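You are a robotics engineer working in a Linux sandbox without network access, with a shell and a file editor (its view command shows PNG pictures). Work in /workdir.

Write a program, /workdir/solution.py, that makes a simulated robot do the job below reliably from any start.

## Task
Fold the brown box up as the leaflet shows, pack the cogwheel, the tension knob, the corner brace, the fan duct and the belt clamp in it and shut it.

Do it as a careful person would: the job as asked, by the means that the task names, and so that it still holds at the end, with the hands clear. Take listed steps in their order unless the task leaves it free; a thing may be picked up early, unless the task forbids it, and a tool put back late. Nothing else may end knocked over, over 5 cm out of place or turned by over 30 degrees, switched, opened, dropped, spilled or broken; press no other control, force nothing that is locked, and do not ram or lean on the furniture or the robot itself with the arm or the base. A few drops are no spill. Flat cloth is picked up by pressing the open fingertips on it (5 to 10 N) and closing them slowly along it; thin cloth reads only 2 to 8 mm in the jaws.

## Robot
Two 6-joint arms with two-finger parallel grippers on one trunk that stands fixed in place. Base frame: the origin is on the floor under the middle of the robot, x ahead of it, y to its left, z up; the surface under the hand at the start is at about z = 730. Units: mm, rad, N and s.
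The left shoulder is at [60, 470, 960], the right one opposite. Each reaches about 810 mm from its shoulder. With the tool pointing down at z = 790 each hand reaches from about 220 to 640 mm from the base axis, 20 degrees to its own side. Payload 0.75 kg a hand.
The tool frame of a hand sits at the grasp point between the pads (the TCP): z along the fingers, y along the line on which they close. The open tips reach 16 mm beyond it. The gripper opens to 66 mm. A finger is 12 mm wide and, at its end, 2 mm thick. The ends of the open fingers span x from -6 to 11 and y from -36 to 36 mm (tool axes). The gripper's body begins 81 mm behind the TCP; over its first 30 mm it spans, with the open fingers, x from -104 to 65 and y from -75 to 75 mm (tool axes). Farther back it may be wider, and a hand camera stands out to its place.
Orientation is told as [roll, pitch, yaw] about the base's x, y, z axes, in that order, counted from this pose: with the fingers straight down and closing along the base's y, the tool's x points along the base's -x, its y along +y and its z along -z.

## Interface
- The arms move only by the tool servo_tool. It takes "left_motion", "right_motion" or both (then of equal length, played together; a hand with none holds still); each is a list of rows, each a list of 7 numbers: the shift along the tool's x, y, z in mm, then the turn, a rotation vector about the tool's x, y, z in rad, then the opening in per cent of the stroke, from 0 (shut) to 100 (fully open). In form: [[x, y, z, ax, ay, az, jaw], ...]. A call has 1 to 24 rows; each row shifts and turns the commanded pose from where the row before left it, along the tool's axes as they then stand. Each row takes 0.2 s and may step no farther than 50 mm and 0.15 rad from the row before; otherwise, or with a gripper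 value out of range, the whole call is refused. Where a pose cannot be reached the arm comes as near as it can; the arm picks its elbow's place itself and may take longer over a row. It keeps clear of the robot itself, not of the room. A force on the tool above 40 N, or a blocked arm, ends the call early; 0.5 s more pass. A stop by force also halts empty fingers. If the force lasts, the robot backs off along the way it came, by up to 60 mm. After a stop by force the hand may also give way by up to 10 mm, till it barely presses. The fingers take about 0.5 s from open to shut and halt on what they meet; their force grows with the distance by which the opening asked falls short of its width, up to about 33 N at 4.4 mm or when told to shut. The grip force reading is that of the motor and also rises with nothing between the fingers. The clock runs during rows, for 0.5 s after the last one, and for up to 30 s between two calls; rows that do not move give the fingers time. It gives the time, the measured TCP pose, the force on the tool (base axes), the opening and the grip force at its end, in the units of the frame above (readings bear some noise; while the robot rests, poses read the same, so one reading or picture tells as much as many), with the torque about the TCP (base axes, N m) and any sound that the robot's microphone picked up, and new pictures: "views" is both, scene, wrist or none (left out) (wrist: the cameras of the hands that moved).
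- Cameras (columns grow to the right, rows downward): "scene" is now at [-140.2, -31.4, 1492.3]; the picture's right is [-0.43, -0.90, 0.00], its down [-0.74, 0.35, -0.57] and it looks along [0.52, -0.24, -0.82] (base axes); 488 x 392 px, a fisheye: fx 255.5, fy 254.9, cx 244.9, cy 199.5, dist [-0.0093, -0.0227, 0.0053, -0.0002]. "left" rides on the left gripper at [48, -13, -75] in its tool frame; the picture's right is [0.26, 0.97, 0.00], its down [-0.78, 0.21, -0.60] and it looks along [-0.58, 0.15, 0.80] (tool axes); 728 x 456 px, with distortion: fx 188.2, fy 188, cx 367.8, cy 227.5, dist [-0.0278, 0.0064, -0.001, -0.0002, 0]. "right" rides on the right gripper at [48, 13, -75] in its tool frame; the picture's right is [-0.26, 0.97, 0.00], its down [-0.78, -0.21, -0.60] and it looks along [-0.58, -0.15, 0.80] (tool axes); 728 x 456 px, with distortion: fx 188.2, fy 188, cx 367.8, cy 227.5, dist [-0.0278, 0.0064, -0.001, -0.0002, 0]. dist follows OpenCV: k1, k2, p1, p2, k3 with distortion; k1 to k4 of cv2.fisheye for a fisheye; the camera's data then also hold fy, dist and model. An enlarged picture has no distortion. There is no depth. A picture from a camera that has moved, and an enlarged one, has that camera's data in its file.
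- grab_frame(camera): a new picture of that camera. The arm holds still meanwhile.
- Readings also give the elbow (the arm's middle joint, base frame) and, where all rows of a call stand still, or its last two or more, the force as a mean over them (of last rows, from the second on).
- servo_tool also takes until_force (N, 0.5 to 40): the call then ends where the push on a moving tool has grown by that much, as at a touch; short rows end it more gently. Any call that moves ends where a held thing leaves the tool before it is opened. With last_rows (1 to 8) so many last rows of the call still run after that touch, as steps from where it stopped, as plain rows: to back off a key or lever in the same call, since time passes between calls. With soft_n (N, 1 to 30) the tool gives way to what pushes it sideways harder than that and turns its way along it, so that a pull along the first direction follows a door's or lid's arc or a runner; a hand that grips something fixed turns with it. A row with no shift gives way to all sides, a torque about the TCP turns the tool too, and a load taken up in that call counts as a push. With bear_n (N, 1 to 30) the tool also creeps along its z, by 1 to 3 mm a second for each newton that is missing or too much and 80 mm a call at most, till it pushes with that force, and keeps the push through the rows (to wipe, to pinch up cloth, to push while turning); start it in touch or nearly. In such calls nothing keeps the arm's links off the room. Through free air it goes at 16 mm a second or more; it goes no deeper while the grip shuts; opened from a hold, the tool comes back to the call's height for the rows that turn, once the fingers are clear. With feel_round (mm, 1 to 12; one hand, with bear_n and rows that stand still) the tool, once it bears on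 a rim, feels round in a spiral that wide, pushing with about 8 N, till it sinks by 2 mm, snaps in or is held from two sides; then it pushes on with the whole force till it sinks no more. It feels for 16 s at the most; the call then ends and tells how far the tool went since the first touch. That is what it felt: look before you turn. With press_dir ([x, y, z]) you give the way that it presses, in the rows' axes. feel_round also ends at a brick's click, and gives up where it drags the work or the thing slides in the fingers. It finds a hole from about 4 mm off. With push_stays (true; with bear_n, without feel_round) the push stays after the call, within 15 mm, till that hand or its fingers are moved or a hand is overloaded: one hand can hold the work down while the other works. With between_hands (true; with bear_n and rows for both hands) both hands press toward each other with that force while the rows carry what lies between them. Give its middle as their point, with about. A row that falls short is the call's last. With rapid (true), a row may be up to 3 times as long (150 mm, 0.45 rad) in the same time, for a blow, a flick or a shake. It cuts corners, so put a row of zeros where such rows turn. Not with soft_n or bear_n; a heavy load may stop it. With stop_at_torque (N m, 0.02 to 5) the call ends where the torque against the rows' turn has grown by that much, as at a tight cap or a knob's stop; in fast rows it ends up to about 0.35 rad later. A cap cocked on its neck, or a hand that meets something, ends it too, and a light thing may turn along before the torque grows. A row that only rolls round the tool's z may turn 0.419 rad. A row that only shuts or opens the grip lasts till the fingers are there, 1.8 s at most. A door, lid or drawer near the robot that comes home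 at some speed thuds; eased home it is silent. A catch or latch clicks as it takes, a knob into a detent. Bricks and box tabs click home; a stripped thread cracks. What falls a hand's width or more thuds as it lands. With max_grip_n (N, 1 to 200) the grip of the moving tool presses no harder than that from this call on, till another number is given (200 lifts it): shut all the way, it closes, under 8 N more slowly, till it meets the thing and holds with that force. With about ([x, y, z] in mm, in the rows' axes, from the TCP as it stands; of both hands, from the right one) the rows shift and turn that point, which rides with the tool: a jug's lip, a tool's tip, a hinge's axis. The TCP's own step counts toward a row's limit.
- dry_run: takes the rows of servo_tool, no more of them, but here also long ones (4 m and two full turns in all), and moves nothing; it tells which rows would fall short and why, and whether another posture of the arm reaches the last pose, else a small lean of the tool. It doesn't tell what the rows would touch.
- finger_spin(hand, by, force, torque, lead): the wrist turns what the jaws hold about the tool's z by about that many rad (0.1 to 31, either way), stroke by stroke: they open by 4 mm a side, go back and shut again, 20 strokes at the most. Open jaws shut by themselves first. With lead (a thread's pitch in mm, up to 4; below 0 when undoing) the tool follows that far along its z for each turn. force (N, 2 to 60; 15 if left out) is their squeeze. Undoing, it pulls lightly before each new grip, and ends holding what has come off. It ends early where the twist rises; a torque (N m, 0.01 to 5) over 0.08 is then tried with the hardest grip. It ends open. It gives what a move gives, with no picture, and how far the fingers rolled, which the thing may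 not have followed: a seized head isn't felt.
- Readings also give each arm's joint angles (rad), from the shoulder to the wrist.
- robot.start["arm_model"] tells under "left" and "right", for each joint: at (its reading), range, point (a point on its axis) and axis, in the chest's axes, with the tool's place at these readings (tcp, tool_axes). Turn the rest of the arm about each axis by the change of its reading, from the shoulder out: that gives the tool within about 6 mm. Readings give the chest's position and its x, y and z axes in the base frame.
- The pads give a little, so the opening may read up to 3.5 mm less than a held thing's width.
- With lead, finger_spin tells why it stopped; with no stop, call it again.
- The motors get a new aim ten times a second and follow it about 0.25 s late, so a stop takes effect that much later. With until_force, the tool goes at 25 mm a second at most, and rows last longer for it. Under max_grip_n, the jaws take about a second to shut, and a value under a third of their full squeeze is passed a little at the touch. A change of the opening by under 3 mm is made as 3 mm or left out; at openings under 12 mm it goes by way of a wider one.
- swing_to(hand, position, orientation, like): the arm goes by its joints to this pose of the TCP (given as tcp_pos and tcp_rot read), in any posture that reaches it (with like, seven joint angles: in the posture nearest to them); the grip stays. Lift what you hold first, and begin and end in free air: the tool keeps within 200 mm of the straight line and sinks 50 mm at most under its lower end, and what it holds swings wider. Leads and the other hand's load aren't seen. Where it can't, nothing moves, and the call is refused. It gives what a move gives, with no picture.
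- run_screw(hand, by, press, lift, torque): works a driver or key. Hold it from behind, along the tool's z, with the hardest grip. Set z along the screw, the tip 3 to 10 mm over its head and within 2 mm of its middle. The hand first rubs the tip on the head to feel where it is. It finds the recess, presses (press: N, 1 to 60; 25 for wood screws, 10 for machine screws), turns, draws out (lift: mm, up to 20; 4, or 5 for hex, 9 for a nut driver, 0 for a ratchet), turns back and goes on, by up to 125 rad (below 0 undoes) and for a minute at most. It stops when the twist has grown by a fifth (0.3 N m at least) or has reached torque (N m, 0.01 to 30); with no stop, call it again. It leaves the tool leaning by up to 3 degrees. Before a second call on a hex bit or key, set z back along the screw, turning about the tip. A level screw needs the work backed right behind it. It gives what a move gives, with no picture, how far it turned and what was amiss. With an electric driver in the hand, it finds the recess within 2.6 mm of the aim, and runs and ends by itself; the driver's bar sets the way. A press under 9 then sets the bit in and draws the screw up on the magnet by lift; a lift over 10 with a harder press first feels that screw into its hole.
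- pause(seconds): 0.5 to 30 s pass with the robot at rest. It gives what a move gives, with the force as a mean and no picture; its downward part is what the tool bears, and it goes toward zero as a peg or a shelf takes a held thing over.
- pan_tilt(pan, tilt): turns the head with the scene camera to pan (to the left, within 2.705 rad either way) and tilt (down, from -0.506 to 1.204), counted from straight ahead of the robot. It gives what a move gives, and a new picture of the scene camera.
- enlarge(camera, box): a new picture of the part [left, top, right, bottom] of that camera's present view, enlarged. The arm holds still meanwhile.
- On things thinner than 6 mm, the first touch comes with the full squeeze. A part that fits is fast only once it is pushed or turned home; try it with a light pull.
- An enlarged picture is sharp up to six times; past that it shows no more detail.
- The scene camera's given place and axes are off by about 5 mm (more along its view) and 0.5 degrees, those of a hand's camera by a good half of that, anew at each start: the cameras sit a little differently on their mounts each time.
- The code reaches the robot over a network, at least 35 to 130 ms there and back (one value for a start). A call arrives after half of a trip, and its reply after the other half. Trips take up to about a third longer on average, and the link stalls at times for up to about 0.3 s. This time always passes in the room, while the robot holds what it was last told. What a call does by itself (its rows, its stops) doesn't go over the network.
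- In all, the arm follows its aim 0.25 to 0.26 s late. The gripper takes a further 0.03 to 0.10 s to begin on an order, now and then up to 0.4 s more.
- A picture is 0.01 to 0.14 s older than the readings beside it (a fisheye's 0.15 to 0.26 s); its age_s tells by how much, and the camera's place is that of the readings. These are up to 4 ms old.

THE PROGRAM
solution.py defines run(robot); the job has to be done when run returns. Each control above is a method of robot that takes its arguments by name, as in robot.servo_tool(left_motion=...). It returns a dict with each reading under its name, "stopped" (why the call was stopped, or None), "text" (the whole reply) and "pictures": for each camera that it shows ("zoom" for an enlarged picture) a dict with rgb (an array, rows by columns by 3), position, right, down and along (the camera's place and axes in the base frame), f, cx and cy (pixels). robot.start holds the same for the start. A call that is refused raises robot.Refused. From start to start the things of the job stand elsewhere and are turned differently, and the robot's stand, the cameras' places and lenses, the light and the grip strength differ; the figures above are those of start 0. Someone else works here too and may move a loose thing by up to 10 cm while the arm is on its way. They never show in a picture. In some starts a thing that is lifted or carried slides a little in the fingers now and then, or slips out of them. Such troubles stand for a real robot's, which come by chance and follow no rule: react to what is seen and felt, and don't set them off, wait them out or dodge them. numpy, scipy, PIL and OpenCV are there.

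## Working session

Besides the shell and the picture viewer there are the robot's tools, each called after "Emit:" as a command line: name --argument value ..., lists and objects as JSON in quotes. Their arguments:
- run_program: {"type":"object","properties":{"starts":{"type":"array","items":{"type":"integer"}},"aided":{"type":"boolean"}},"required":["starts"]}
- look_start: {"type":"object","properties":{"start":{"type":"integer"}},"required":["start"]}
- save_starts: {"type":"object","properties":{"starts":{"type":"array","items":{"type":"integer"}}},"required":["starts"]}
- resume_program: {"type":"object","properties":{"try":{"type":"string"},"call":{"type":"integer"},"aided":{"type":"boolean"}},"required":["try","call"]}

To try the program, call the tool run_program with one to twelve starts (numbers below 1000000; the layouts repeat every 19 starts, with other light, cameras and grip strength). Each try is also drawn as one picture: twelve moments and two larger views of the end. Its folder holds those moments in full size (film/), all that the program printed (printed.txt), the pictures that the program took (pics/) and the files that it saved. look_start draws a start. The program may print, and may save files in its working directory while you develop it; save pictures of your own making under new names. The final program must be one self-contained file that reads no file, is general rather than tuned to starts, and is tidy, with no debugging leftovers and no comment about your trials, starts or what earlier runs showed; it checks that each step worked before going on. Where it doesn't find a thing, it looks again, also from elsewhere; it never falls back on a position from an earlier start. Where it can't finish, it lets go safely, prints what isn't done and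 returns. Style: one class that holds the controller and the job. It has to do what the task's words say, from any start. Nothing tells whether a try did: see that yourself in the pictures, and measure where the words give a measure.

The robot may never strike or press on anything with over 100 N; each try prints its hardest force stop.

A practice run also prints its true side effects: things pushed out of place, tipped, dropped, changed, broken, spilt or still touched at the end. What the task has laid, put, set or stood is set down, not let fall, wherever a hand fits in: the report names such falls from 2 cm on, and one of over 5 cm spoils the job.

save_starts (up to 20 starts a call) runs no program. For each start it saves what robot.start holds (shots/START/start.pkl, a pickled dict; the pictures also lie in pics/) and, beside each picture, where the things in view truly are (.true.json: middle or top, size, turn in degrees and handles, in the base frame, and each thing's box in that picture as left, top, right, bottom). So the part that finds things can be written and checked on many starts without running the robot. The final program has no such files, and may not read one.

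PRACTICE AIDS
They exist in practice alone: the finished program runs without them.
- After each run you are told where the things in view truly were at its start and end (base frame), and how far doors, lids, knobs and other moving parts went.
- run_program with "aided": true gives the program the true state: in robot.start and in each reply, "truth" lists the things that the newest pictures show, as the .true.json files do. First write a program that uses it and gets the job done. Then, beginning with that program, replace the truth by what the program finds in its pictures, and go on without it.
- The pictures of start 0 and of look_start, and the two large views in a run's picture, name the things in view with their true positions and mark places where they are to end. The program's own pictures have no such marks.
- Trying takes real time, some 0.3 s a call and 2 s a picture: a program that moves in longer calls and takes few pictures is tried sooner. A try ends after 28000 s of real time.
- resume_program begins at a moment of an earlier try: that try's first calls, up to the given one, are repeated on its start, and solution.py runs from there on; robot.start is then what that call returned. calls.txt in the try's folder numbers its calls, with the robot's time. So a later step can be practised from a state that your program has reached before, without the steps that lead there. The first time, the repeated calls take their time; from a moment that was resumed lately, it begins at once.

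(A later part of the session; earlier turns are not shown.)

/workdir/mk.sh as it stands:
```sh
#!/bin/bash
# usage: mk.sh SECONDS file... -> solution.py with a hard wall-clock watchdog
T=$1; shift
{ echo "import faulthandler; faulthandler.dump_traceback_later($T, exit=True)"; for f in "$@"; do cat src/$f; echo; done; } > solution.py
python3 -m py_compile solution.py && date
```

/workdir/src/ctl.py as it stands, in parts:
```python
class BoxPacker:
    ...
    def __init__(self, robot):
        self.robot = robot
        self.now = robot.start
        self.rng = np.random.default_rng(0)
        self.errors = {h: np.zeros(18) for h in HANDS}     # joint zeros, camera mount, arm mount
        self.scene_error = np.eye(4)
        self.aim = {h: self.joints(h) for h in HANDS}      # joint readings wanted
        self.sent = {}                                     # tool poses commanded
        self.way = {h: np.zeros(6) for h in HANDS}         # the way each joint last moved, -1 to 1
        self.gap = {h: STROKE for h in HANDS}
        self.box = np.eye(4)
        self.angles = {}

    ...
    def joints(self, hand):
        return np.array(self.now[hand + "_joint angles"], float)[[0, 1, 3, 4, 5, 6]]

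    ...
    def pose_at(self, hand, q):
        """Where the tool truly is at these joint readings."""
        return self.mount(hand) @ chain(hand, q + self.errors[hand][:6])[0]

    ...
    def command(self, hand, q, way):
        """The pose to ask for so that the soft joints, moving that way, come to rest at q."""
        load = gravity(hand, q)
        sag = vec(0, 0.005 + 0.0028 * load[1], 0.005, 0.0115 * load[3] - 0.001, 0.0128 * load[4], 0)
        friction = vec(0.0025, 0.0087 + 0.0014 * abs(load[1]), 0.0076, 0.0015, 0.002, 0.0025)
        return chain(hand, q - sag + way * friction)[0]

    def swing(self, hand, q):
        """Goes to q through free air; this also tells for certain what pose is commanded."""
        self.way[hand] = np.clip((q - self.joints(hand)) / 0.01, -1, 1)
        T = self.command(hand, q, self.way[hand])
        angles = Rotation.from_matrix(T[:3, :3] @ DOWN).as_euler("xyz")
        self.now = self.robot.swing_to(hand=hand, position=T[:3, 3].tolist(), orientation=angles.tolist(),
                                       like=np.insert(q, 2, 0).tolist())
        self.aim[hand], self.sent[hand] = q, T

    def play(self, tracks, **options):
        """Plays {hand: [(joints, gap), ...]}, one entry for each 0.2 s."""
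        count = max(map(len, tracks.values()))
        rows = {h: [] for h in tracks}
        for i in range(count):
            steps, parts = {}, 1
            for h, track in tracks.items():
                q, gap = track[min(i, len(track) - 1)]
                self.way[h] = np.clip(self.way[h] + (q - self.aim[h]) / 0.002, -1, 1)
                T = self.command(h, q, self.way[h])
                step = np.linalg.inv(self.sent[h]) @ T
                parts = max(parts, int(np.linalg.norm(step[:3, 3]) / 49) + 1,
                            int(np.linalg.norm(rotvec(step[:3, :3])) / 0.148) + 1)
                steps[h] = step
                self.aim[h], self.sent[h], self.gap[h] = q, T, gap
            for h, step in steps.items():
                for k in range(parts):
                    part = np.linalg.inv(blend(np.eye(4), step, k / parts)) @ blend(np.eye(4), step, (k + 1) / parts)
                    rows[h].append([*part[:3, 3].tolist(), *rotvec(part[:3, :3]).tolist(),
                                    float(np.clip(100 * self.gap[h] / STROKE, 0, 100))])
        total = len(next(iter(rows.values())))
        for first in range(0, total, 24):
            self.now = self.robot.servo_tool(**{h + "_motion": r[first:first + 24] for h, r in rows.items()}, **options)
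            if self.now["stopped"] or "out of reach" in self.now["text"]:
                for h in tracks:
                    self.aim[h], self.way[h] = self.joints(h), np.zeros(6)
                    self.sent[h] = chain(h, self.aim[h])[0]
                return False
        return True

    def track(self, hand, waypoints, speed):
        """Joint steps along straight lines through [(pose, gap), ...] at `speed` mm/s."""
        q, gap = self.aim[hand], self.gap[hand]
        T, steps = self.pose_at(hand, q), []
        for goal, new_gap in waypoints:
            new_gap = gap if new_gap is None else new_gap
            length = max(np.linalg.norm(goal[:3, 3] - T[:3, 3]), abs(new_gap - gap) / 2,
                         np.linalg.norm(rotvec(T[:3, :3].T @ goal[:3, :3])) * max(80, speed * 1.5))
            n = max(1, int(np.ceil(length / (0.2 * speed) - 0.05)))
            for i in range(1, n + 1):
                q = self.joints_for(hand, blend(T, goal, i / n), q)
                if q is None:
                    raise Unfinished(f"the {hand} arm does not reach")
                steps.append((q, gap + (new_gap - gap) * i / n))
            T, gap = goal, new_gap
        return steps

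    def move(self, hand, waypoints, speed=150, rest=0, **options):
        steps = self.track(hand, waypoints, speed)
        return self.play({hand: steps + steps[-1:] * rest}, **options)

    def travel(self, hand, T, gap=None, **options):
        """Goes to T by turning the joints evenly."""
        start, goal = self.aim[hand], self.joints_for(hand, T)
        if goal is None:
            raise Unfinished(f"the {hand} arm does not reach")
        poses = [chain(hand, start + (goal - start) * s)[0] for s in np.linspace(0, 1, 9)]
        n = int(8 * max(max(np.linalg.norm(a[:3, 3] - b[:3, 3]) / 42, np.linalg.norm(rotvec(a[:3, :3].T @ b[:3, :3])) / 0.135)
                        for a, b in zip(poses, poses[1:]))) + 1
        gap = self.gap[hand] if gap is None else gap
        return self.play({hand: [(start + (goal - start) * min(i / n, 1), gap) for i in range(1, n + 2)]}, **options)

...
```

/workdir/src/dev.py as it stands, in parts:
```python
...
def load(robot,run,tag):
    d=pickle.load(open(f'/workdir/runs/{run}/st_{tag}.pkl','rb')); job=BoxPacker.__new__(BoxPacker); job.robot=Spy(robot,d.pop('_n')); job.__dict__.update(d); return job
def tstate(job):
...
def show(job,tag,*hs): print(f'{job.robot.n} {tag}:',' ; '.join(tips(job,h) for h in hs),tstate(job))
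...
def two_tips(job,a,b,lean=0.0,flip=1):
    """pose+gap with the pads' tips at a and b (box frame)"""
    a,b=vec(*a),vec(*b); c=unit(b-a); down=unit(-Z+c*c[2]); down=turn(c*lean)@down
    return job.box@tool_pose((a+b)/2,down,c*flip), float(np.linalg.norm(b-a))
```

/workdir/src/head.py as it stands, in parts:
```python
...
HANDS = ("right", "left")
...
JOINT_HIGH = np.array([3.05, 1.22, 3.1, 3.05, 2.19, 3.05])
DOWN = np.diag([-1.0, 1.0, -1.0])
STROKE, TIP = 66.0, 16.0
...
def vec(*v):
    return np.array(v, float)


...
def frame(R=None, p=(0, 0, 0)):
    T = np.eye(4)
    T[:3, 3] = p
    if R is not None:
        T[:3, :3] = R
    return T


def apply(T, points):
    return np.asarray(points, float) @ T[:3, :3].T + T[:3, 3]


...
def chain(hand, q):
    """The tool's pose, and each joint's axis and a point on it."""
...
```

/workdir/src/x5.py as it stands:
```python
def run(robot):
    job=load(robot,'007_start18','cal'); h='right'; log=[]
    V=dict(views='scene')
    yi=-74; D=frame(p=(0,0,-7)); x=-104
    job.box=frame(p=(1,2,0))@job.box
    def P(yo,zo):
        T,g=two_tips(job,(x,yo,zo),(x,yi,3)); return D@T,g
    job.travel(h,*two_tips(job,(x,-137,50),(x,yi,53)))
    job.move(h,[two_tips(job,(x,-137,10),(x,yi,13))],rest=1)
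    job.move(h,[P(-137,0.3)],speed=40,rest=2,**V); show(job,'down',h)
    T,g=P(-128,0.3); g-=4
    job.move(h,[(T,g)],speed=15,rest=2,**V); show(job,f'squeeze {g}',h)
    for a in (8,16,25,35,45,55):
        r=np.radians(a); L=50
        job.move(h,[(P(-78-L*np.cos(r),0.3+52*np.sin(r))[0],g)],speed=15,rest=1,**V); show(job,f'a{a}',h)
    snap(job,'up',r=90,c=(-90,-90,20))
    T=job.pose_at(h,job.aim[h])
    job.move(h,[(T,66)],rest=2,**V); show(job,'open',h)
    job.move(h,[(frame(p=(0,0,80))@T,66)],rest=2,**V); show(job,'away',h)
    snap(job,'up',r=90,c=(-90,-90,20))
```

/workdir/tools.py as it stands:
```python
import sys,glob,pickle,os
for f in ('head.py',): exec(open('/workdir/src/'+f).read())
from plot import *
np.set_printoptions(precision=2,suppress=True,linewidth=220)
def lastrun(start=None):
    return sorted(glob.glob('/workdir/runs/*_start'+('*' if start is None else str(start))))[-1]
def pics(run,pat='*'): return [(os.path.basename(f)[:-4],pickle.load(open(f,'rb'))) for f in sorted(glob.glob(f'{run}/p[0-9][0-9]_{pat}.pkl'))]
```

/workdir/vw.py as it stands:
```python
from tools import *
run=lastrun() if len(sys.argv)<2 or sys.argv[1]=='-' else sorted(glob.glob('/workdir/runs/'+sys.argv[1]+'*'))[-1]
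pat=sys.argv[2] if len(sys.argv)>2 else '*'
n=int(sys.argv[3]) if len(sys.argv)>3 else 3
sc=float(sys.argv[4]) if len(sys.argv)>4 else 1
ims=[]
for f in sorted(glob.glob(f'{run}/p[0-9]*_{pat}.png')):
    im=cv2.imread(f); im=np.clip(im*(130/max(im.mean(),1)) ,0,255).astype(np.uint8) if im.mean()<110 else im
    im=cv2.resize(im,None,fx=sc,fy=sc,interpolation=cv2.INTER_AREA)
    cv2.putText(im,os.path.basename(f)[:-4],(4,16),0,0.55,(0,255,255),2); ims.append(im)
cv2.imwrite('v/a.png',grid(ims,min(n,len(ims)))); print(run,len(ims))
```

Emit:
resume_program --try "007_start18" --call 22 --aided true

```text
start 18: the program ran to its end; ended at 74 s after 14 calls; force stops 1, the hardest at 42 N; side effects: spares box right side is still touched; picture: runs/014_start18/film.png
truly, at the start (base frame, mm): brown box middle [404.0, -144.0, 731.0], turned 170.0 degrees; cogwheel middle [613.0, 172.0, 738.0], turned -156.0 degrees; brown box inside top [404.0, -146.0, 733.0], turned 170.0 degrees; tension knob middle [462.0, 131.0, 738.0], turned 95.0 degrees; corner brace middle [564.0, 105.0, 739.0], turned -170.0 degrees; fan duct middle [473.0, 245.0, 738.0], turned 7.0 degrees; belt clamp middle [398.0, 122.0, 738.0], turned 79.0 degrees; brown box right side middle [297.0, -125.0, 731.0], turned to -0.0 degrees (shut 90.0, open 0.0); top bearing middle [375.0, 360.0, 735.0], turned -90.0 degrees; bed spacer middle [440.0, 375.0, 738.0], turned -90.0 degrees; hand knob middle [315.0, 360.0, 739.0], turned -90.0 degrees; brown box right front ear middle [316.0, -20.0, 731.0], turned to -0.0 degrees (shut 90.0, open 0.0); brown box front wall middle [423.0, -42.0, 731.0], turned to -0.0 degrees (shut 90.0, open 0.0); brown box right back ear middle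 [278.0, -227.0, 731.0], turned to 0.0 degrees (shut 90.0, open 0.0); brown box wall top middle [427.0, -16.0, 731.0], turned to -0.0 degrees (shut 90.0, open 0.0); brown box back wall middle [386.0, -247.0, 731.0], turned to -0.0 degrees (shut 90.0, open 0.0)
truly, at the end (base frame, mm): brown box middle [409.0, -136.0, 820.0], turned 169.0 degrees; cogwheel middle [613.0, 172.0, 738.0], turned -156.0 degrees; brown box inside top [409.0, -138.0, 821.0], turned 169.0 degrees; tension knob middle [462.0, 131.0, 738.0], turned 95.0 degrees; corner brace middle [564.0, 105.0, 739.0], turned -170.0 degrees; fan duct middle [473.0, 245.0, 738.0], turned 7.0 degrees; belt clamp middle [398.0, 122.0, 738.0], turned 79.0 degrees; brown box right back ear middle [283.0, -215.0, 798.0], turned to 0.8 degrees (shut 90.0, open 0.0); brown box right side middle [302.0, -116.0, 820.0], turned to -2.1 degrees (shut 90.0, open 0.0); brown box back wall middle [390.0, -236.0, 796.0], turned to -1.3 degrees (shut 90.0, open 0.0); brown box right lid wing middle [274.0, -315.0, 772.0], turned to 0.0 degrees (shut 90.0, open 0.0); brown box lid middle [372.0, -330.0, 771.0], turned to -0.4 degrees (shut 90.0, open 0.0); brown box right front ear middle [321.0, -14.0, 844.0], turned to 0.0 degrees (shut 90.0, open 0.0); brown box front wall middle [428.0, -36.0, 843.0], turned to -0.0 degrees (shut 90.0, open 0.0); brown box left back ear middle [497.0, -256.0, 795.0], turned to 0.1 degrees (shut 90.0, open 0.0); brown box left side middle [516.0, -157.0, 818.0], turned to 0.0 degrees (shut 90.0, open 0.0)
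truly, parts that move: brown box right side turns from 90 (shut) to 0 (open) degrees: -0 at the start, -2.1 to -0 on the way, -2.1 at the end; brown box right front ear turns from 90 (shut) to 0 (open) degrees: -0 at the start, -0 to -0 on the way, 0 at the end; brown box front wall turns from 90 (shut) to 0 (open) degrees: -0 at the start, -0 to -0 on the way, -0 at the end; brown box right back ear turns from 90 (shut) to 0 (open) degrees: 0 at the start, 0 to 0.8 on the way, 0.8 at the end; brown box wall top turns from 90 (shut) to 0 (open) degrees: -0 at the start, -0 to -0 on the way, -0 at the end; brown box back wall turns from 90 (shut) to 0 (open) degrees: -0 at the start, -1.3 to 0.1 on the way, -1.3 at the end; brown box lid flap turns from 90 (shut) to 0 (open) degrees: 0 at the start, 0 to 0 on the way, 0 at the end; brown box lid turns from 90 (shut) to 0 (open) degrees: -0 at the start, -0.4 to -0 on the way, -0.4 at the end
25 down: r tips [-104.5  -72.1    3.8] [-104.8 -136.4    0.8] w 64.4 gf 2.6 F [ -9.6 -13.6  28.5] box [406.0, -143.0, 732.0] -11.0 tilt 0 | 
   !! 26 servo_tool stopped in row 3 (right hand): the force on the tool passed its limit at 42 N (the readings are from after the stop); the commanded pose is now the measured one
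26 squeeze 50.06745786515212: r tips [-104.1  -75.8    3.6] [-104.2 -129.8    0.9] w 54.0 gf 8.0 F [ 1.2 -0.1  4.4] box [407.0, -142.0, 732.0] -10.0 tilt 0 | 
27 a8: r tips [-100.5  -71.5    3.7] [-100.6 -120.6    7. ] w 49.2 gf 0.1 F [ -5.5 -11.1   8.6] box [410.0, -139.0, 732.0] -11.0 tilt 0 | 
28 a16: r tips [-100.1  -71.1    4.4] [-100.6 -119.7   14.3] w 49.6 gf 0.2 F [-4.3 -9.7  5. ] box [410.0, -139.0, 732.0] -11.0 tilt 0 | 
29 a25: r tips [-100.5  -70.9    4.1] [-100.8 -117.3   21.5] w 49.6 gf 0.0 F [ -4.7 -10.4   6.7] box [410.0, -139.0, 732.0] -11.0 tilt 0 | 
30 a35: r tips [-100.3  -71.2    4.4] [-100.6 -113.7   29.2] w 49.2 gf 0.1 F [ -5.  -10.6   6.9] box [410.0, -139.0, 732.0] -11.0 tilt 0 | 
31 a45: r tips [-100.8  -70.4    4.5] [-101.1 -108.4   36.4] w 49.6 gf 0.1 F [ -4.4 -10.5   6.4] box [410.0, -139.0, 732.0] -11.0 tilt 0 | 
32 a55: r tips [-100.7  -70.2    5.5] [-101.3 -102.1   43.4] w 49.6 gf 0.1 F [ -4.1 -12.3   6.7] box [410.0, -139.0, 732.0] -11.0 tilt 0 | 
34 open: r tips [-100.   -69.6    4.2] [-100.  -108.8   52.9] w 62.5 gf 0.1 F [ -3.1 -11.5  15.8] box [410.0, -137.0, 732.0] -11.0 tilt 0 | back ear-=1
35 away: r tips [-102.8  -67.    76.7] [-103.1 -109.4  127.2] w 65.9 gf 0.0 F [ 5.5 11.6 -6.8] box [409.0, -136.0, 819.0] -11.0 tilt 13 | back ear-=1 side-=-2 back=-1
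```

```bash
cd /workdir && python3 vw.py; ls runs/014_start18/film
```

```text
/workdir/runs/014_start18 2
00_50s.png
01_56s.png
02_59s.png
03_60s.png
04_61s.png
05_63s.png
06_67s.png
07_69s.png
08_70s.png
09_72s.png
10_74s.png
11_74s.png
```

View /workdir/v/a.png

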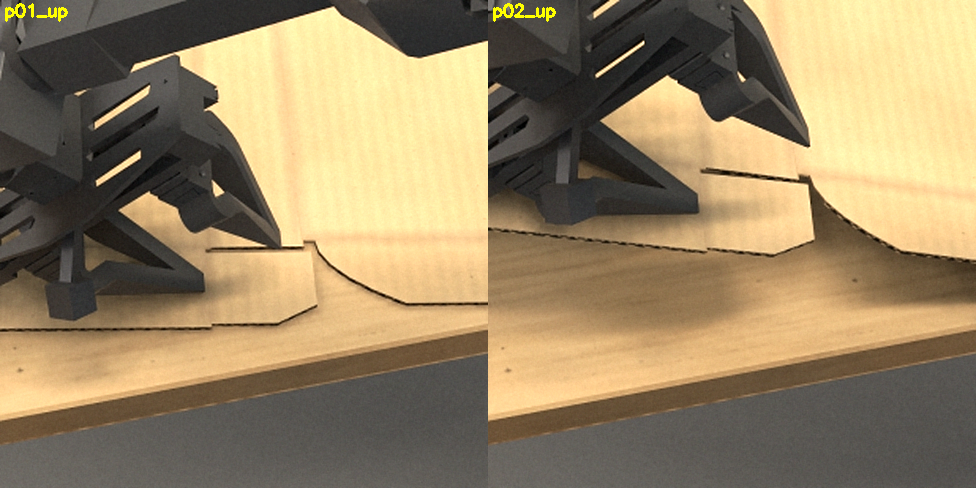

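View /workdir/runs/014_start18/film.png

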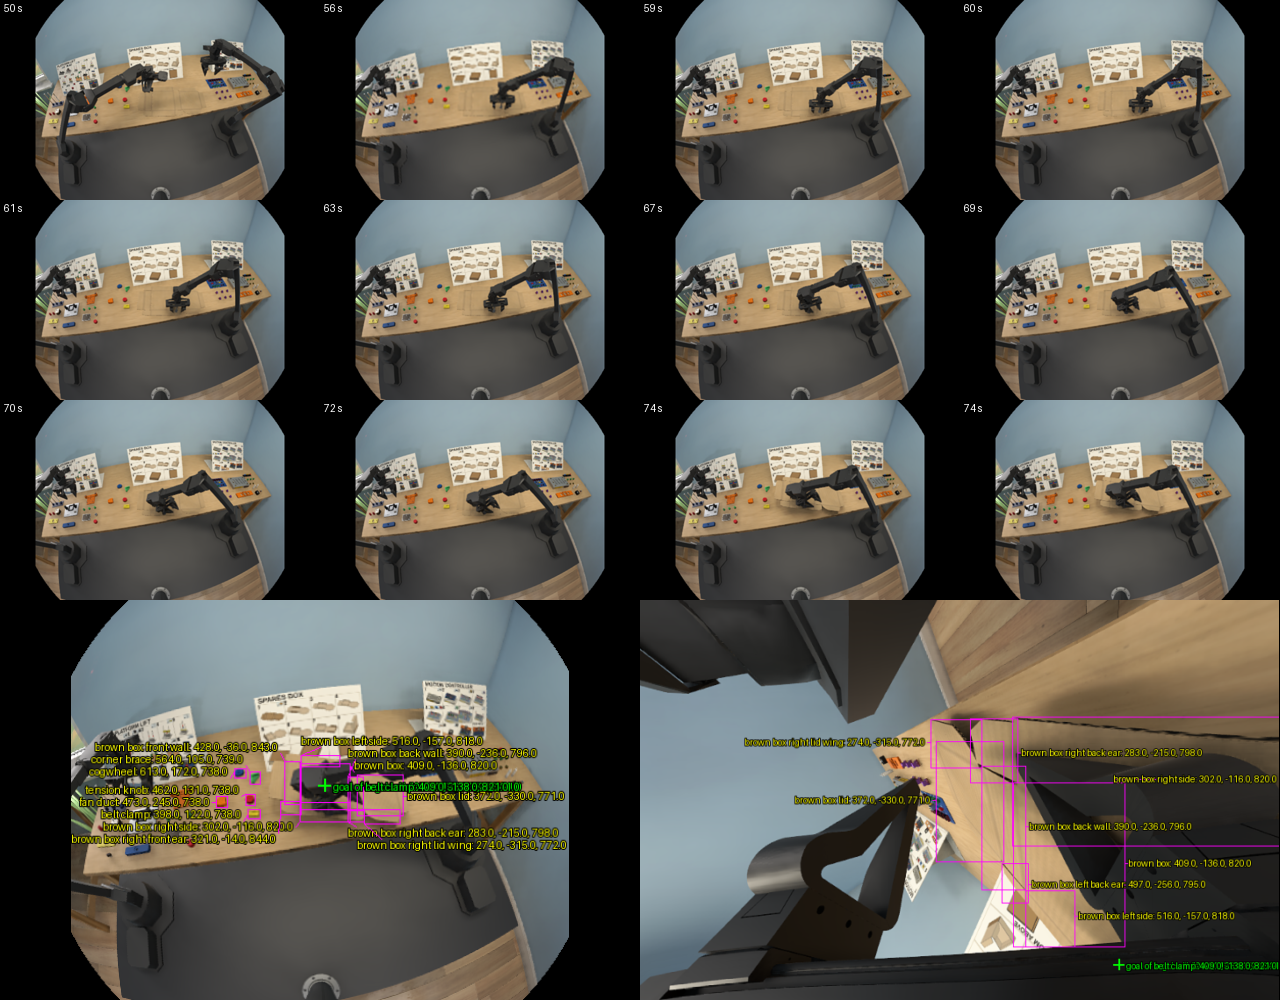

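```bash
cd /workdir
sed -i 's/D=frame(p=(0,0,-7))/D=frame(p=(0,0,-3.5))/; s/for a in (8,16,25,35,45,55)/for a in (8,16,24,32,40,48)/; s/job.move(h,\[(T,66)\],rest=2,\*\*V); show(job,.open.,h)/job.move(h,[(frame(p=(0,0,12))@T,g+6)],rest=2,**V); show(job,"open",h)/' src/x5.py && ./mk.sh 900 head.py ctl.py see.py dev.py x5.py
```

```text
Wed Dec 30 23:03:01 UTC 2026
```

Emit:
resume_program --try "007_start18" --call 22 --aided true

```text
start 18: the program ran to its end; ended at 73 s after 14 calls; force stops 0; side effects: none; picture: runs/015_start18/film.png
truly, at the start (base frame, mm): brown box middle [404.0, -144.0, 731.0], turned 170.0 degrees; cogwheel middle [613.0, 172.0, 738.0], turned -156.0 degrees; brown box inside top [404.0, -146.0, 733.0], turned 170.0 degrees; tension knob middle [462.0, 131.0, 738.0], turned 95.0 degrees; corner brace middle [564.0, 105.0, 739.0], turned -170.0 degrees; fan duct middle [473.0, 245.0, 738.0], turned 7.0 degrees; belt clamp middle [398.0, 122.0, 738.0], turned 79.0 degrees; brown box right side middle [297.0, -125.0, 731.0], turned to -0.0 degrees (shut 90.0, open 0.0); top bearing middle [375.0, 360.0, 735.0], turned -90.0 degrees; bed spacer middle [440.0, 375.0, 738.0], turned -90.0 degrees; hand knob middle [315.0, 360.0, 739.0], turned -90.0 degrees; brown box right front ear middle [316.0, -20.0, 731.0], turned to -0.0 degrees (shut 90.0, open 0.0); brown box front wall middle [423.0, -42.0, 731.0], turned to -0.0 degrees (shut 90.0, open 0.0); brown box right back ear middle [278.0, -227.0, 731.0], turned to 0.0 degrees (shut 90.0, open 0.0); brown box wall top middle [427.0, -16.0, 731.0], turned to -0.0 degrees (shut 90.0, open 0.0); brown box back wall middle [386.0, -247.0, 731.0], turned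 to -0.0 degrees (shut 90.0, open 0.0)
truly, at the end (base frame, mm): brown box middle [410.0, -138.0, 732.0], turned 170.0 degrees; cogwheel middle [613.0, 172.0, 738.0], turned -156.0 degrees; brown box inside top [409.0, -140.0, 733.0], turned 170.0 degrees; tension knob middle [462.0, 131.0, 738.0], turned 95.0 degrees; corner brace middle [564.0, 105.0, 739.0], turned -170.0 degrees; fan duct middle [473.0, 245.0, 738.0], turned 7.0 degrees; belt clamp middle [398.0, 122.0, 738.0], turned 79.0 degrees; brown box right back ear middle [284.0, -219.0, 740.0], turned to 19.1 degrees (shut 90.0, open 0.0); brown box right side middle [302.0, -118.0, 732.0], turned to -0.0 degrees (shut 90.0, open 0.0); brown box back wall middle [391.0, -240.0, 732.0], turned to 0.0 degrees (shut 90.0, open 0.0); brown box right lid wing middle [275.0, -323.0, 732.0], turned to 0.0 degrees (shut 90.0, open 0.0); brown box lid middle [373.0, -338.0, 732.0], turned to -0.0 degrees (shut 90.0, open 0.0); brown box right front ear middle [322.0, -13.0, 732.0], turned to 0.0 degrees (shut 90.0, open 0.0); brown box left back ear middle [498.0, -260.0, 732.0], turned to 0.0 degrees (shut 90.0, open 0.0); brown box front wall middle [429.0, -35.0, 732.0], turned to -0.0 degrees (shut 90.0, open 0.0); brown box left side middle [517.0, -158.0, 732.0], turned to 0.0 degrees (shut 90.0, open 0.0)
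truly, parts that move: brown box right side turns from 90 (shut) to 0 (open) degrees: -0 at the start, -0 to -0 on the way, -0 at the end; brown box right front ear turns from 90 (shut) to 0 (open) degrees: -0 at the start, -0 to -0 on the way, 0 at the end; brown box front wall turns from 90 (shut) to 0 (open) degrees: -0 at the start, -0 to -0 on the way, -0 at the end; brown box right back ear turns from 90 (shut) to 0 (open) degrees: 0 at the start, 0 to 46.7 on the way, 19.1 at the end; brown box wall top turns from 90 (shut) to 0 (open) degrees: -0 at the start, -0 to -0 on the way, -0 at the end; brown box back wall turns from 90 (shut) to 0 (open) degrees: -0 at the start, -0 to -0 on the way, 0 at the end; brown box lid flap turns from 90 (shut) to 0 (open) degrees: 0 at the start, 0 to 0 on the way, 0 at the end; brown box lid turns from 90 (shut) to 0 (open) degrees: -0 at the start, -0 to -0 on the way, -0 at the end
25 down: r tips [-105.4  -73.4    3.4] [-105.4 -136.6    0.6] w 63.3 gf 0.4 F [ -6.3 -11.3  19. ] box [406.0, -143.0, 732.0] -10.0 tilt 0 | 
26 squeeze 50.06745786515212: r tips [-103.   -75.9    3.5] [-103.3 -128.     0.7] w 52.2 gf 6.0 F [ -8.7 -15.5  20. ] box [408.0, -141.0, 732.0] -11.0 tilt 0 | 
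27 a8: r tips [-101.8  -72.9    3.5] [-101.9 -124.6    7.6] w 51.8 gf 4.6 F [ -7.1 -11.7  11.2] box [410.0, -138.0, 732.0] -10.0 tilt 0 | back ear-=8
28 a16: r tips [-102.6  -72.7    3.8] [-102.7 -122.9   14.7] w 51.4 gf 4.5 F [ -3.7 -10.2   9. ] box [410.0, -138.0, 732.0] -10.0 tilt 0 | back ear-=15
29 a24: r tips [-102.6  -73.5    3.5] [-102.7 -121.5   21. ] w 51.1 gf 2.6 F [-2.9 -9.6 11.5] box [410.0, -138.0, 732.0] -10.0 tilt 0 | back ear-=23
30 a32: r tips [-102.7  -73.2    3.8] [-102.8 -118.    27.5] w 50.7 gf 1.9 F [ -5.2 -11.2  10.4] box [410.0, -138.0, 732.0] -10.0 tilt 0 | back ear-=31
31 a40: r tips [-101.8  -73.1    4.5] [-102.  -113.9   33.9] w 50.3 gf 0.4 F [ -3.4 -10.4   9.5] box [410.0, -138.0, 732.0] -10.0 tilt 0 | back ear-=39
32 a48: r tips [-102.2  -73.3    4.7] [-102.4 -109.5   39.2] w 50.0 gf 0.0 F [-1.8 -8.7  8. ] box [410.0, -138.0, 732.0] -10.0 tilt 0 | back ear-=47
34 open: r tips [-104.8  -73.1   12. ] [-104.6 -113.3   50.9] w 55.9 gf 0.0 F [ 5.4 12.9 -6.7] box [410.0, -138.0, 732.0] -10.0 tilt 0 | back ear-=19
35 away: r tips [-106.4  -69.8   74.8] [-106.4 -117.1  120.6] w 65.9 gf 0.0 F [ 0.9  2.  -6.1] box [410.0, -138.0, 732.0] -10.0 tilt 0 | back ear-=19
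```

```bash
cd /workdir
python3 - <<'EOF'
s=open('src/ctl.py').read()
s=s.replace('''        self.gap = {h: STROKE for h in HANDS}
''','''        self.gap = {h: STROKE for h in HANDS}
        self.push = {h: np.zeros(3) for h in HANDS}        # the force that each fingertip is to exert
''')
s=s.replace('''    def swing(self, hand, q):''','''    def strained(self, hand, q, push):
        """The joint angles to aim for so that the fingertips, held at q, exert that force."""
        T, axes, at = chain(hand, q)
        return q + np.cross(axes, apply(T, Z * TIP) - at) @ push / 1000 / JOINT_STIFFNESS

    def swing(self, hand, q):''')
s=s.replace('''        self.aim[hand], self.sent[hand] = q, T
''','''        self.aim[hand], self.sent[hand], self.push[hand] = q, T, np.zeros(3)
''')
s=s.replace('[(joints, gap), ...]}','[(joints, gap, push), ...]}')
s=s.replace('''                q, gap = track[min(i, len(track) - 1)]
                self.way[h] = np.clip(self.way[h] + (q - self.aim[h]) / 0.002, -1, 1)
                T = self.command(h, q, self.way[h])
''','''                q, gap, push = track[min(i, len(track) - 1)]
                goal = self.strained(h, q, push)
                self.way[h] = np.clip(self.way[h] + (goal - self.strained(h, self.aim[h], self.push[h])) / 0.002, -1, 1)
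                T = self.command(h, goal, self.way[h])
''')
s=s.replace("self.aim[h], self.sent[h], self.gap[h] = q, T, gap","self.aim[h], self.sent[h], self.gap[h], self.push[h] = q, T, gap, push")
s=s.replace("self.aim[h], self.way[h] = self.joints(h), np.zeros(6)","self.aim[h], self.way[h], self.push[h] = self.joints(h), np.zeros(6), np.zeros(3)")
s=s.replace('''through [(pose, gap), ...] at''','''through [(pose, gap[, push]), ...] at''')
s=s.replace('''        q, gap = self.aim[hand], self.gap[hand]
''','''        q, gap, push = self.aim[hand], self.gap[hand], self.push[hand]
''')
s=s.replace('''        for goal, new_gap in waypoints:
            new_gap = gap if new_gap is None else new_gap
''','''        for goal, new_gap, *force in waypoints:
            new_gap, new_push = gap if new_gap is None else new_gap, force[0] if force else np.zeros(3)
''')
s=s.replace("abs(new_gap - gap) / 2,\n","abs(new_gap - gap) / 2,\n                         np.linalg.norm(new_push - push) * speed / 40,\n")
s=s.replace("steps.append((q, gap + (new_gap - gap) * i / n))","steps.append((q, gap + (new_gap - gap) * i / n, push + (new_push - push) * i / n))")
s=s.replace("T, gap = goal, new_gap\n","T, gap, push = goal, new_gap, new_push\n")
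s=s.replace("min(i / n, 1), gap) for","min(i / n, 1), gap, np.zeros(3)) for")
open('src/ctl.py','w').write(s)
s=open('src/head.py').read()
s=s.replace("DOWN = np","JOINT_STIFFNESS = np.array([200.0, 350, 400, 85, 80, 30])     # N m / rad\nDOWN = np")
open('src/head.py','w').write(s)
s=open('src/dev.py').read()
s=s.replace("job.__dict__.update(d); return job","job.push={h:np.zeros(3) for h in HANDS}; job.__dict__.update(d); return job")
open('src/dev.py','w').write(s)
EOF
cat > src/x5.py <<'EOF'
def run(robot):
    job=load(robot,'007_start18','cal'); h='right'; log=[]
    V=dict(views='scene')
    xi=-72; F=vec(0,0,-16)
    def P(xo,zo,y=0):
        T,g=two_tips(job,(xo,y,zo),(xi,y,3)); return T,g
    job.travel(h,*two_tips(job,(-137,0,50),(xi,0,53)))
    job.move(h,[two_tips(job,(-137,0,10),(xi,0,13))],rest=1)
    job.move(h,[P(-137,0.),(*P(-137,0.),F)],speed=30,rest=2,**V); show(job,'down',h)
    for sq,angs in ((4,(4,8,4,0)),(8,(4,8,12,16,20,25,30,35,40,45))):
        T,g=P(-131.5,0.); g-=sq
        job.move(h,[(T,g,F)],speed=15,rest=2,**V); show(job,f'squeeze {g}',h)
        for a in angs:
            r=np.radians(a); L=45
            job.move(h,[(P(-86.5-L*np.cos(r),45*np.sin(r))[0],g,F)],speed=10,rest=1,**V); show(job,f'a{a}',h)
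        if sq==4: job.move(h,[(*P(-137,0.),F)],speed=30,rest=2,**V); show(job,'down',h)
    T=job.pose_at(h,job.aim[h])
    job.move(h,[(T,None),(frame(p=(0,0,12))@T,g+8)],rest=2,**V); show(job,'open',h)
    job.move(h,[(frame(p=(0,0,80))@T,66)],rest=2,**V); show(job,'away',h)
EOF
./mk.sh 900 head.py ctl.py see.py dev.py x5.py
```

```text
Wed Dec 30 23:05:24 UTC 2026
```

Emit:
resume_program --try "007_start18" --call 22 --aided true

```text
start 18: the program ran to its end; ended at 88 s after 22 calls; force stops 0; side effects: none; picture: runs/016_start18/film.png
truly, at the start (base frame, mm): brown box middle [404.0, -144.0, 731.0], turned 170.0 degrees; cogwheel middle [613.0, 172.0, 738.0], turned -156.0 degrees; brown box inside top [404.0, -146.0, 733.0], turned 170.0 degrees; tension knob middle [462.0, 131.0, 738.0], turned 95.0 degrees; corner brace middle [564.0, 105.0, 739.0], turned -170.0 degrees; fan duct middle [473.0, 245.0, 738.0], turned 7.0 degrees; belt clamp middle [398.0, 122.0, 738.0], turned 79.0 degrees; brown box right side middle [297.0, -125.0, 731.0], turned to -0.0 degrees (shut 90.0, open 0.0); top bearing middle [375.0, 360.0, 735.0], turned -90.0 degrees; bed spacer middle [440.0, 375.0, 738.0], turned -90.0 degrees; hand knob middle [315.0, 360.0, 739.0], turned -90.0 degrees; brown box right front ear middle [316.0, -20.0, 731.0], turned to -0.0 degrees (shut 90.0, open 0.0); brown box front wall middle [423.0, -42.0, 731.0], turned to -0.0 degrees (shut 90.0, open 0.0); brown box right back ear middle [278.0, -227.0, 731.0], turned to 0.0 degrees (shut 90.0, open 0.0); brown box wall top middle [427.0, -16.0, 731.0], turned to -0.0 degrees (shut 90.0, open 0.0); brown box back wall middle [386.0, -247.0, 731.0],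 turned to -0.0 degrees (shut 90.0, open 0.0)
truly, at the end (base frame, mm): brown box middle [410.0, -144.0, 732.0], turned 169.0 degrees; cogwheel middle [613.0, 172.0, 738.0], turned -156.0 degrees; brown box inside top [409.0, -146.0, 733.0], turned 169.0 degrees; tension knob middle [462.0, 131.0, 738.0], turned 95.0 degrees; corner brace middle [564.0, 105.0, 739.0], turned -170.0 degrees; fan duct middle [473.0, 245.0, 738.0], turned 7.0 degrees; belt clamp middle [398.0, 122.0, 738.0], turned 79.0 degrees; brown box right side middle [302.0, -123.0, 732.0], turned to 1.3 degrees (shut 90.0, open 0.0); brown box right back ear middle [283.0, -225.0, 732.0], turned to 0.0 degrees (shut 90.0, open 0.0); brown box right front ear middle [323.0, -18.0, 732.0], turned to 0.0 degrees (shut 90.0, open 0.0); brown box back wall middle [390.0, -246.0, 732.0], turned to -0.0 degrees (shut 90.0, open 0.0); brown box front wall middle [429.0, -42.0, 732.0], turned to 0.0 degrees (shut 90.0, open 0.0); brown box wall top middle [434.0, -16.0, 732.0], turned to -0.0 degrees (shut 90.0, open 0.0); brown box inner wall middle [439.0, 9.0, 732.0], turned to -0.0 degrees (shut 90.0, open 0.0); brown box left side middle [517.0, -165.0, 732.0], turned to 0.0 degrees (shut 90.0, open 0.0); brown box right lid wing middle [273.0, -328.0, 732.0], turned to 0.0 degrees (shut 90.0, open 0.0)
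truly, parts that move: brown box right side turns from 90 (shut) to 0 (open) degrees: -0 at the start, -0 to 7.7 on the way, 1.3 at the end; brown box right front ear turns from 90 (shut) to 0 (open) degrees: -0 at the start, -0 to -0 on the way, 0 at the end; brown box front wall turns from 90 (shut) to 0 (open) degrees: -0 at the start, -0 to -0 on the way, 0 at the end; brown box right back ear turns from 90 (shut) to 0 (open) degrees: 0 at the start, 0 to 0 on the way, 0 at the end; brown box wall top turns from 90 (shut) to 0 (open) degrees: -0 at the start, -0 to -0 on the way, -0 at the end; brown box back wall turns from 90 (shut) to 0 (open) degrees: -0 at the start, -0 to -0 on the way, -0 at the end; brown box lid flap turns from 90 (shut) to 0 (open) degrees: 0 at the start, 0 to 0 on the way, 0 at the end; brown box lid turns from 90 (shut) to 0 (open) degrees: -0 at the start, -0 to -0 on the way, -0 at the end
    3.4] w 57.4 gf 4.5 F [-8.3 -9.5 17.8] box [403.0, -144.0, 731.0] -10.0 tilt 0 | side-=4
28 a8: r tips [-73.8  -1.1   4. ] [-131.2   -1.2    7. ] w 57.4 gf 3.8 F [-6.  -8.5 20.8] box [403.0, -144.0, 731.0] -10.0 tilt 0 | side-=8
29 a4: r tips [-74.3  -1.1   3.9] [-131.7   -1.2    4.1] w 57.4 gf 4.2 F [ 4.9 11.2  3.3] box [403.0, -144.0, 731.0] -10.0 tilt 0 | side-=4
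30 a0: r tips [-75.2  -1.5   3.7] [-131.7   -1.6    0.9] w 56.6 gf 3.4 F [2.7 6.8 3.2] box [403.0, -144.0, 731.0] -10.0 tilt 0 | 
31 down: r tips [-71.5  -1.2   3.7] [-135.9   -1.4    0.5] w 64.4 gf 0.1 F [6.4 9.4 2.9] box [404.0, -144.0, 731.0] -10.0 tilt 0 | 
32 squeeze 51.57558224642039: r tips [-78.5  -1.3   3.4] [-130.2   -1.5    0.8] w 51.8 gf 0.7 F [-3.9 -6.2  5.8] box [405.0, -145.0, 732.0] -10.0 tilt 0 | 
33 a4: r tips [-78.5  -1.5   3.5] [-129.9   -1.6    3.7] w 51.4 gf 0.5 F [ -6.6 -10.6  17. ] box [405.0, -145.0, 731.0] -10.0 tilt 0 | side-=3
34 a8: r tips [-78.1  -1.6   3.2] [-128.8   -1.7    5.9] w 50.7 gf 0.0 F [-6.2 -9.  15.7] box [405.0, -145.0, 731.0] -10.0 tilt 0 | side-=1
35 a12: r tips [-78.4  -0.9   3.5] [-128.4   -1.     9. ] w 50.3 gf 0.2 F [-6.9 -9.5 15.9] box [405.0, -145.0, 731.0] -10.0 tilt 0 | side-=1
36 a16: r tips [-77.6  -1.    4.2] [-126.9   -1.1   12.3] w 50.0 gf 0.1 F [-7.7 -9.  16.7] box [405.0, -145.0, 731.0] -10.0 tilt 0 | side-=1
37 a20: r tips [-77.8  -1.    3.7] [-126.6   -1.1   14.4] w 50.0 gf 0.0 F [-7.2 -9.2 16.1] box [405.0, -145.0, 731.0] -10.0 tilt 0 | side-=1
38 a25: r tips [-78.3  -1.    3.9] [-125.9   -1.1   17.7] w 49.6 gf 0.0 F [ -9.1 -11.4  16.6] box [405.0, -145.0, 731.0] -10.0 tilt 0 | side-=1
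39 a30: r tips [-77.9  -1.    4.2] [-124.5   -1.2   21.1] w 49.6 gf 0.1 F [-10.6 -12.4  17. ] box [405.0, -145.0, 731.0] -10.0 tilt 0 | side-=1
40 a35: r tips [-78.   -1.6   3.5] [-122.6   -1.7   23.4] w 48.8 gf 0.1 F [-11.4 -13.4  18.8] box [405.0, -144.0, 731.0] -10.0 tilt 0 | side-=1
41 a40: r tips [-77.9  -0.6   4.7] [-121.1   -0.8   27.5] w 48.8 gf 0.0 F [-11.7 -11.3  17.9] box [405.0, -144.0, 731.0] -10.0 tilt 0 | side-=1
42 a45: r tips [-77.3   0.3   4.4] [-118.5    0.    30.1] w 48.5 gf 0.1 F [-11.7 -12.5  18.7] box [405.0, -144.0, 731.0] -10.0 tilt 0 | side-=1
43 open: r tips [-67.8  -1.5  15.3] [-118.7   -1.5   46.8] w 59.9 gf 0.0 F [ 8.4 10.3 -6.3] box [410.0, -144.0, 732.0] -11.0 tilt 0 | side-=1
44 away: r tips [-66.9  -2.1  80.4] [-122.7   -2.3  115.3] w 65.9 gf 0.1 F [-2.3 -2.8 -6.6] box [410.0, -144.0, 732.0] -11.0 tilt 0 | side-=1
```

```bash
cd /workdir && python3 - <<'EOF'
s=open('src/ctl.py').read()
s=s.replace('''                T = self.command(h, goal, self.way[h])
''','''                T = self.command(h, goal, self.way[h] * max(0, 1 - np.linalg.norm(push) / 10))
''')
open('src/ctl.py','w').write(s)
EOF
cat > src/x5.py <<'EOF'
def run(robot):
    job=load(robot,'007_start18','cal'); h='right'; log=[]
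    V=dict(views='scene')
    xi=-71; F=vec(0,0,-28)
    def P(xo,zo,y=0):
        T,g=two_tips(job,(xo,y,zo),(xi,y,3)); return T,g
    job.travel(h,*two_tips(job,(-137,0,50),(xi,0,53)))
    job.move(h,[two_tips(job,(-137,0,10),(xi,0,13))],rest=1)
    job.move(h,[P(-137,0.),(*P(-137,0.),F)],speed=30,rest=2,**V); show(job,'down',h)
    for sq,angs in ((7,(4,8,12,16,20,25,30,35,40,45)),):
        T,g=P(-131.5,0.); g-=sq
        job.move(h,[(T,g,F)],speed=15,rest=2,**V); show(job,f'squeeze {g}',h)
        for a in angs:
            r=np.radians(a); L=45
            job.move(h,[(P(-86.5-L*np.cos(r),45*np.sin(r))[0],g,F)],speed=10,rest=1,**V); show(job,f'a{a}',h)
    T=job.pose_at(h,job.aim[h])
    job.move(h,[(T,None),(frame(p=(0,0,12))@T,g+8)],rest=2,**V); show(job,'open',h)
    job.move(h,[(frame(p=(0,0,80))@T,66)],rest=2,**V); show(job,'away',h)
EOF
./mk.sh 900 head.py ctl.py see.py dev.py x5.py
```

```text
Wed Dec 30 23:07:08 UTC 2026
```

Emit:
resume_program --try "007_start18" --call 22 --aided true

```text
start 18: the program ran to its end; ended at 80 s after 16 calls; force stops 0; side effects: none; picture: runs/017_start18/film.png
truly, at the start (base frame, mm): brown box middle [404.0, -144.0, 731.0], turned 170.0 degrees; cogwheel middle [613.0, 172.0, 738.0], turned -156.0 degrees; brown box inside top [404.0, -146.0, 733.0], turned 170.0 degrees; tension knob middle [462.0, 131.0, 738.0], turned 95.0 degrees; corner brace middle [564.0, 105.0, 739.0], turned -170.0 degrees; fan duct middle [473.0, 245.0, 738.0], turned 7.0 degrees; belt clamp middle [398.0, 122.0, 738.0], turned 79.0 degrees; brown box right side middle [297.0, -125.0, 731.0], turned to -0.0 degrees (shut 90.0, open 0.0); top bearing middle [375.0, 360.0, 735.0], turned -90.0 degrees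; bed spacer middle [440.0, 375.0, 738.0], turned -90.0 degrees; hand knob middle [315.0, 360.0, 739.0], turned -90.0 degrees; brown box right front ear middle [316.0, -20.0, 731.0], turned to -0.0 degrees (shut 90.0, open 0.0); brown box front wall middle [423.0, -42.0, 731.0], turned to -0.0 degrees (shut 90.0, open 0.0); brown box right back ear middle [278.0, -227.0, 731.0], turned to 0.0 degrees (shut 90.0, open 0.0); brown box wall top middle [427.0, -16.0, 731.0], turned to -0.0 degrees (shut 90.0, open 0.0); brown box back wall middle [386.0, -247.0, 731.0], turned to -0.0 degrees (shut 90.0, open 0.0)
truly, at the end (base frame, mm): brown box middle [404.0, -144.0, 732.0], turned 170.0 degrees; cogwheel middle [613.0, 172.0, 738.0], turned -156.0 degrees; brown box inside top [404.0, -146.0, 733.0], turned 170.0 degrees; tension knob middle [462.0, 131.0, 738.0], turned 95.0 degrees; corner brace middle [564.0, 105.0, 739.0], turned -170.0 degrees; fan duct middle [473.0, 245.0, 738.0], turned 7.0 degrees; belt clamp middle [398.0, 122.0, 738.0], turned 79.0 degrees; brown box right side middle [297.0, -125.0, 732.0], turned to 0.0 degrees (shut 90.0, open 0.0); brown box right back ear middle [279.0, -227.0, 732.0], turned to 0.0 degrees (shut 90.0, open 0.0); brown box right front ear middle [316.0, -20.0, 732.0], turned to 0.0 degrees (shut 90.0, open 0.0); brown box back wall middle [386.0, -247.0, 732.0], turned to 0.0 degrees (shut 90.0, open 0.0); brown box front wall middle [423.0, -42.0, 732.0], turned to 0.0 degrees (shut 90.0, open 0.0); brown box wall top middle [428.0, -16.0, 732.0], turned to -0.0 degrees (shut 90.0, open 0.0); brown box inner wall middle [432.0, 9.0, 732.0], turned to -0.0 degrees (shut 90.0, open 0.0); brown box left side middle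 [512.0, -164.0, 732.0], turned to 0.0 degrees (shut 90.0, open 0.0); brown box right lid wing middle [270.0, -329.0, 732.0], turned to 0.0 degrees (shut 90.0, open 0.0)
truly, parts that move: brown box right side turns from 90 (shut) to 0 (open) degrees: -0 at the start, -0 to 10.4 on the way, 0 at the end; brown box right front ear turns from 90 (shut) to 0 (open) degrees: -0 at the start, -0 to -0 on the way, 0 at the end; brown box front wall turns from 90 (shut) to 0 (open) degrees: -0 at the start, -0 to -0 on the way, 0 at the end; brown box right back ear turns from 90 (shut) to 0 (open) degrees: 0 at the start, 0 to 0 on the way, 0 at the end; brown box wall top turns from 90 (shut) to 0 (open) degrees: -0 at the start, -0 to -0 on the way, -0 at the end; brown box back wall turns from 90 (shut) to 0 (open) degrees: -0 at the start, -0 to -0 on the way, 0 at the end; brown box lid flap turns from 90 (shut) to 0 (open) degrees: 0 at the start, 0 to 0 on the way, 0 at the end; brown box lid turns from 90 (shut) to 0 (open) degrees: -0 at the start, -0 to -0 on the way, -0 at the end
25 down: r tips [-72.   -0.3   3.3] [-137.9   -0.7    0.3] w 65.9 gf 0.2 F [ 2.4  5.6 14.1] box [404.0, -144.0, 731.0] -10.0 tilt 0 | 
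26 squeeze 53.5743344990269: r tips [-74.5  -0.2   4.1] [-131.4   -0.5    1.2] w 57.0 gf 6.5 F [-1.1  1.3 15.7] box [403.0, -144.0, 731.0] -10.0 tilt 0 | 
27 a4: r tips [-75.1  -1.    3.1] [-132.1   -1.4    3. ] w 57.0 gf 7.0 F [-4.8 -3.8 13.5] box [403.0, -144.0, 731.0] -10.0 tilt 0 | side-=4
28 a8: r tips [-74.3  -0.5   3.5] [-131.3   -1.     6.4] w 57.0 gf 6.3 F [-3.8 -4.  11.4] box [403.0, -144.0, 731.0] -10.0 tilt 0 | side-=7
29 a12: r tips [-75.   -0.6   3.5] [-131.3   -1.2    9. ] w 56.6 gf 5.8 F [-5.2 -6.7 16.7] box [403.0, -144.0, 731.0] -10.0 tilt 0 | side-=10
30 a16: r tips [-74.6  -0.3   4.2] [-127.7   -0.8   12.1] w 53.6 gf 0.1 F [-5.2 -7.5 16.2] box [403.0, -144.0, 731.0] -10.0 tilt 0 | 
31 a20: r tips [-74.9  -0.8   3.7] [-127.2   -1.3   14.3] w 53.3 gf 0.1 F [-5.8 -6.8 15.1] box [403.0, -144.0, 731.0] -10.0 tilt 0 | 
32 a25: r tips [-74.9  -0.1   4.2] [-125.9   -0.7   18.1] w 52.9 gf 0.0 F [-6.3 -7.1 15.2] box [403.0, -144.0, 731.0] -10.0 tilt 0 | 
33 a30: r tips [-74.6  -0.3   3.9] [-124.3   -0.8   20.8] w 52.5 gf 0.0 F [-8.  -9.7 18. ] box [403.0, -144.0, 731.0] -10.0 tilt 0 | 
34 a35: r tips [-74.7  -0.1   4.4] [-123.    -0.5   24.3] w 52.2 gf 0.0 F [ -8.8 -10.6  17.5] box [403.0, -144.0, 731.0] -10.0 tilt 0 | 
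35 a40: r tips [-74.5  -0.3   4. ] [-120.9   -1.    27. ] w 51.8 gf 0.0 F [ -9.9 -10.1  18.5] box [403.0, -144.0, 731.0] -10.0 tilt 0 | 
36 a45: r tips [-74.4  -0.4   4.3] [-118.7   -0.9   30.3] w 51.4 gf 0.1 F [-10.7  -9.7  18.7] box [403.0, -144.0, 731.0] -10.0 tilt 0 | 
37 open: r tips [-68.8   0.4  13.7] [-121.3    0.6   45.7] w 61.4 gf 0.1 F [ 3.5  5.3 -6.5] box [404.0, -144.0, 732.0] -10.0 tilt 0 | 
38 away: r tips [-66.6  -0.4  81.4] [-122.9   -0.3  115.6] w 65.9 gf 0.0 F [-1.9 -2.3 -6. ] box [404.0, -144.0, 732.0] -10.0 tilt 0 |
```

```bash
cd /workdir && sed -i 's/np.array(\[200.0, 350, 400, 85, 80, 30\])/np.array([120.0, 200, 230, 50, 50, 20])/' src/head.py && cat > src/x5.py <<'EOF'
def run(robot):
    job=load(robot,'007_start18','cal'); h='right'; log=[]
    V=dict(views='scene')
    xi=-70; F=job.box[:3,:3]@vec(4,0,-26)
    def P(xo,zo,y=0):
        T,g=two_tips(job,(xo,y,zo),(xi,y,3)); return T,g
    job.travel(h,*two_tips(job,(-136,0,50),(xi,0,53)))
    job.move(h,[two_tips(job,(-136,0,10),(xi,0,13))],rest=1)
    job.move(h,[P(-136,0.),(*P(-136,0.),vec(0,0,-26))],speed=30,rest=2,**V); show(job,'down',h)
    for sq,angs in ((11,(4,8,12,16,20,25,30,35,40,45)),):
        T,g=P(-131.5,0.); g-=sq
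        job.move(h,[(T,g,F)],speed=15,rest=2,**V); show(job,f'squeeze {g}',h)
        for a in angs:
            r=np.radians(a); L=45
            job.move(h,[(P(-86.5-L*np.cos(r),45*np.sin(r))[0],g,F)],speed=10,rest=1,**V); show(job,f'a{a}',h)
    T=job.pose_at(h,job.aim[h])
    job.move(h,[(T,None),(frame(p=(0,0,12))@T,g+12)],rest=2,**V); show(job,'open',h)
    job.move(h,[(frame(p=(0,0,80))@T,66)],rest=2,**V); show(job,'away',h)
EOF
./mk.sh 900 head.py ctl.py see.py dev.py x5.py
```

```text
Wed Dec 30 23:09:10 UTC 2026
```

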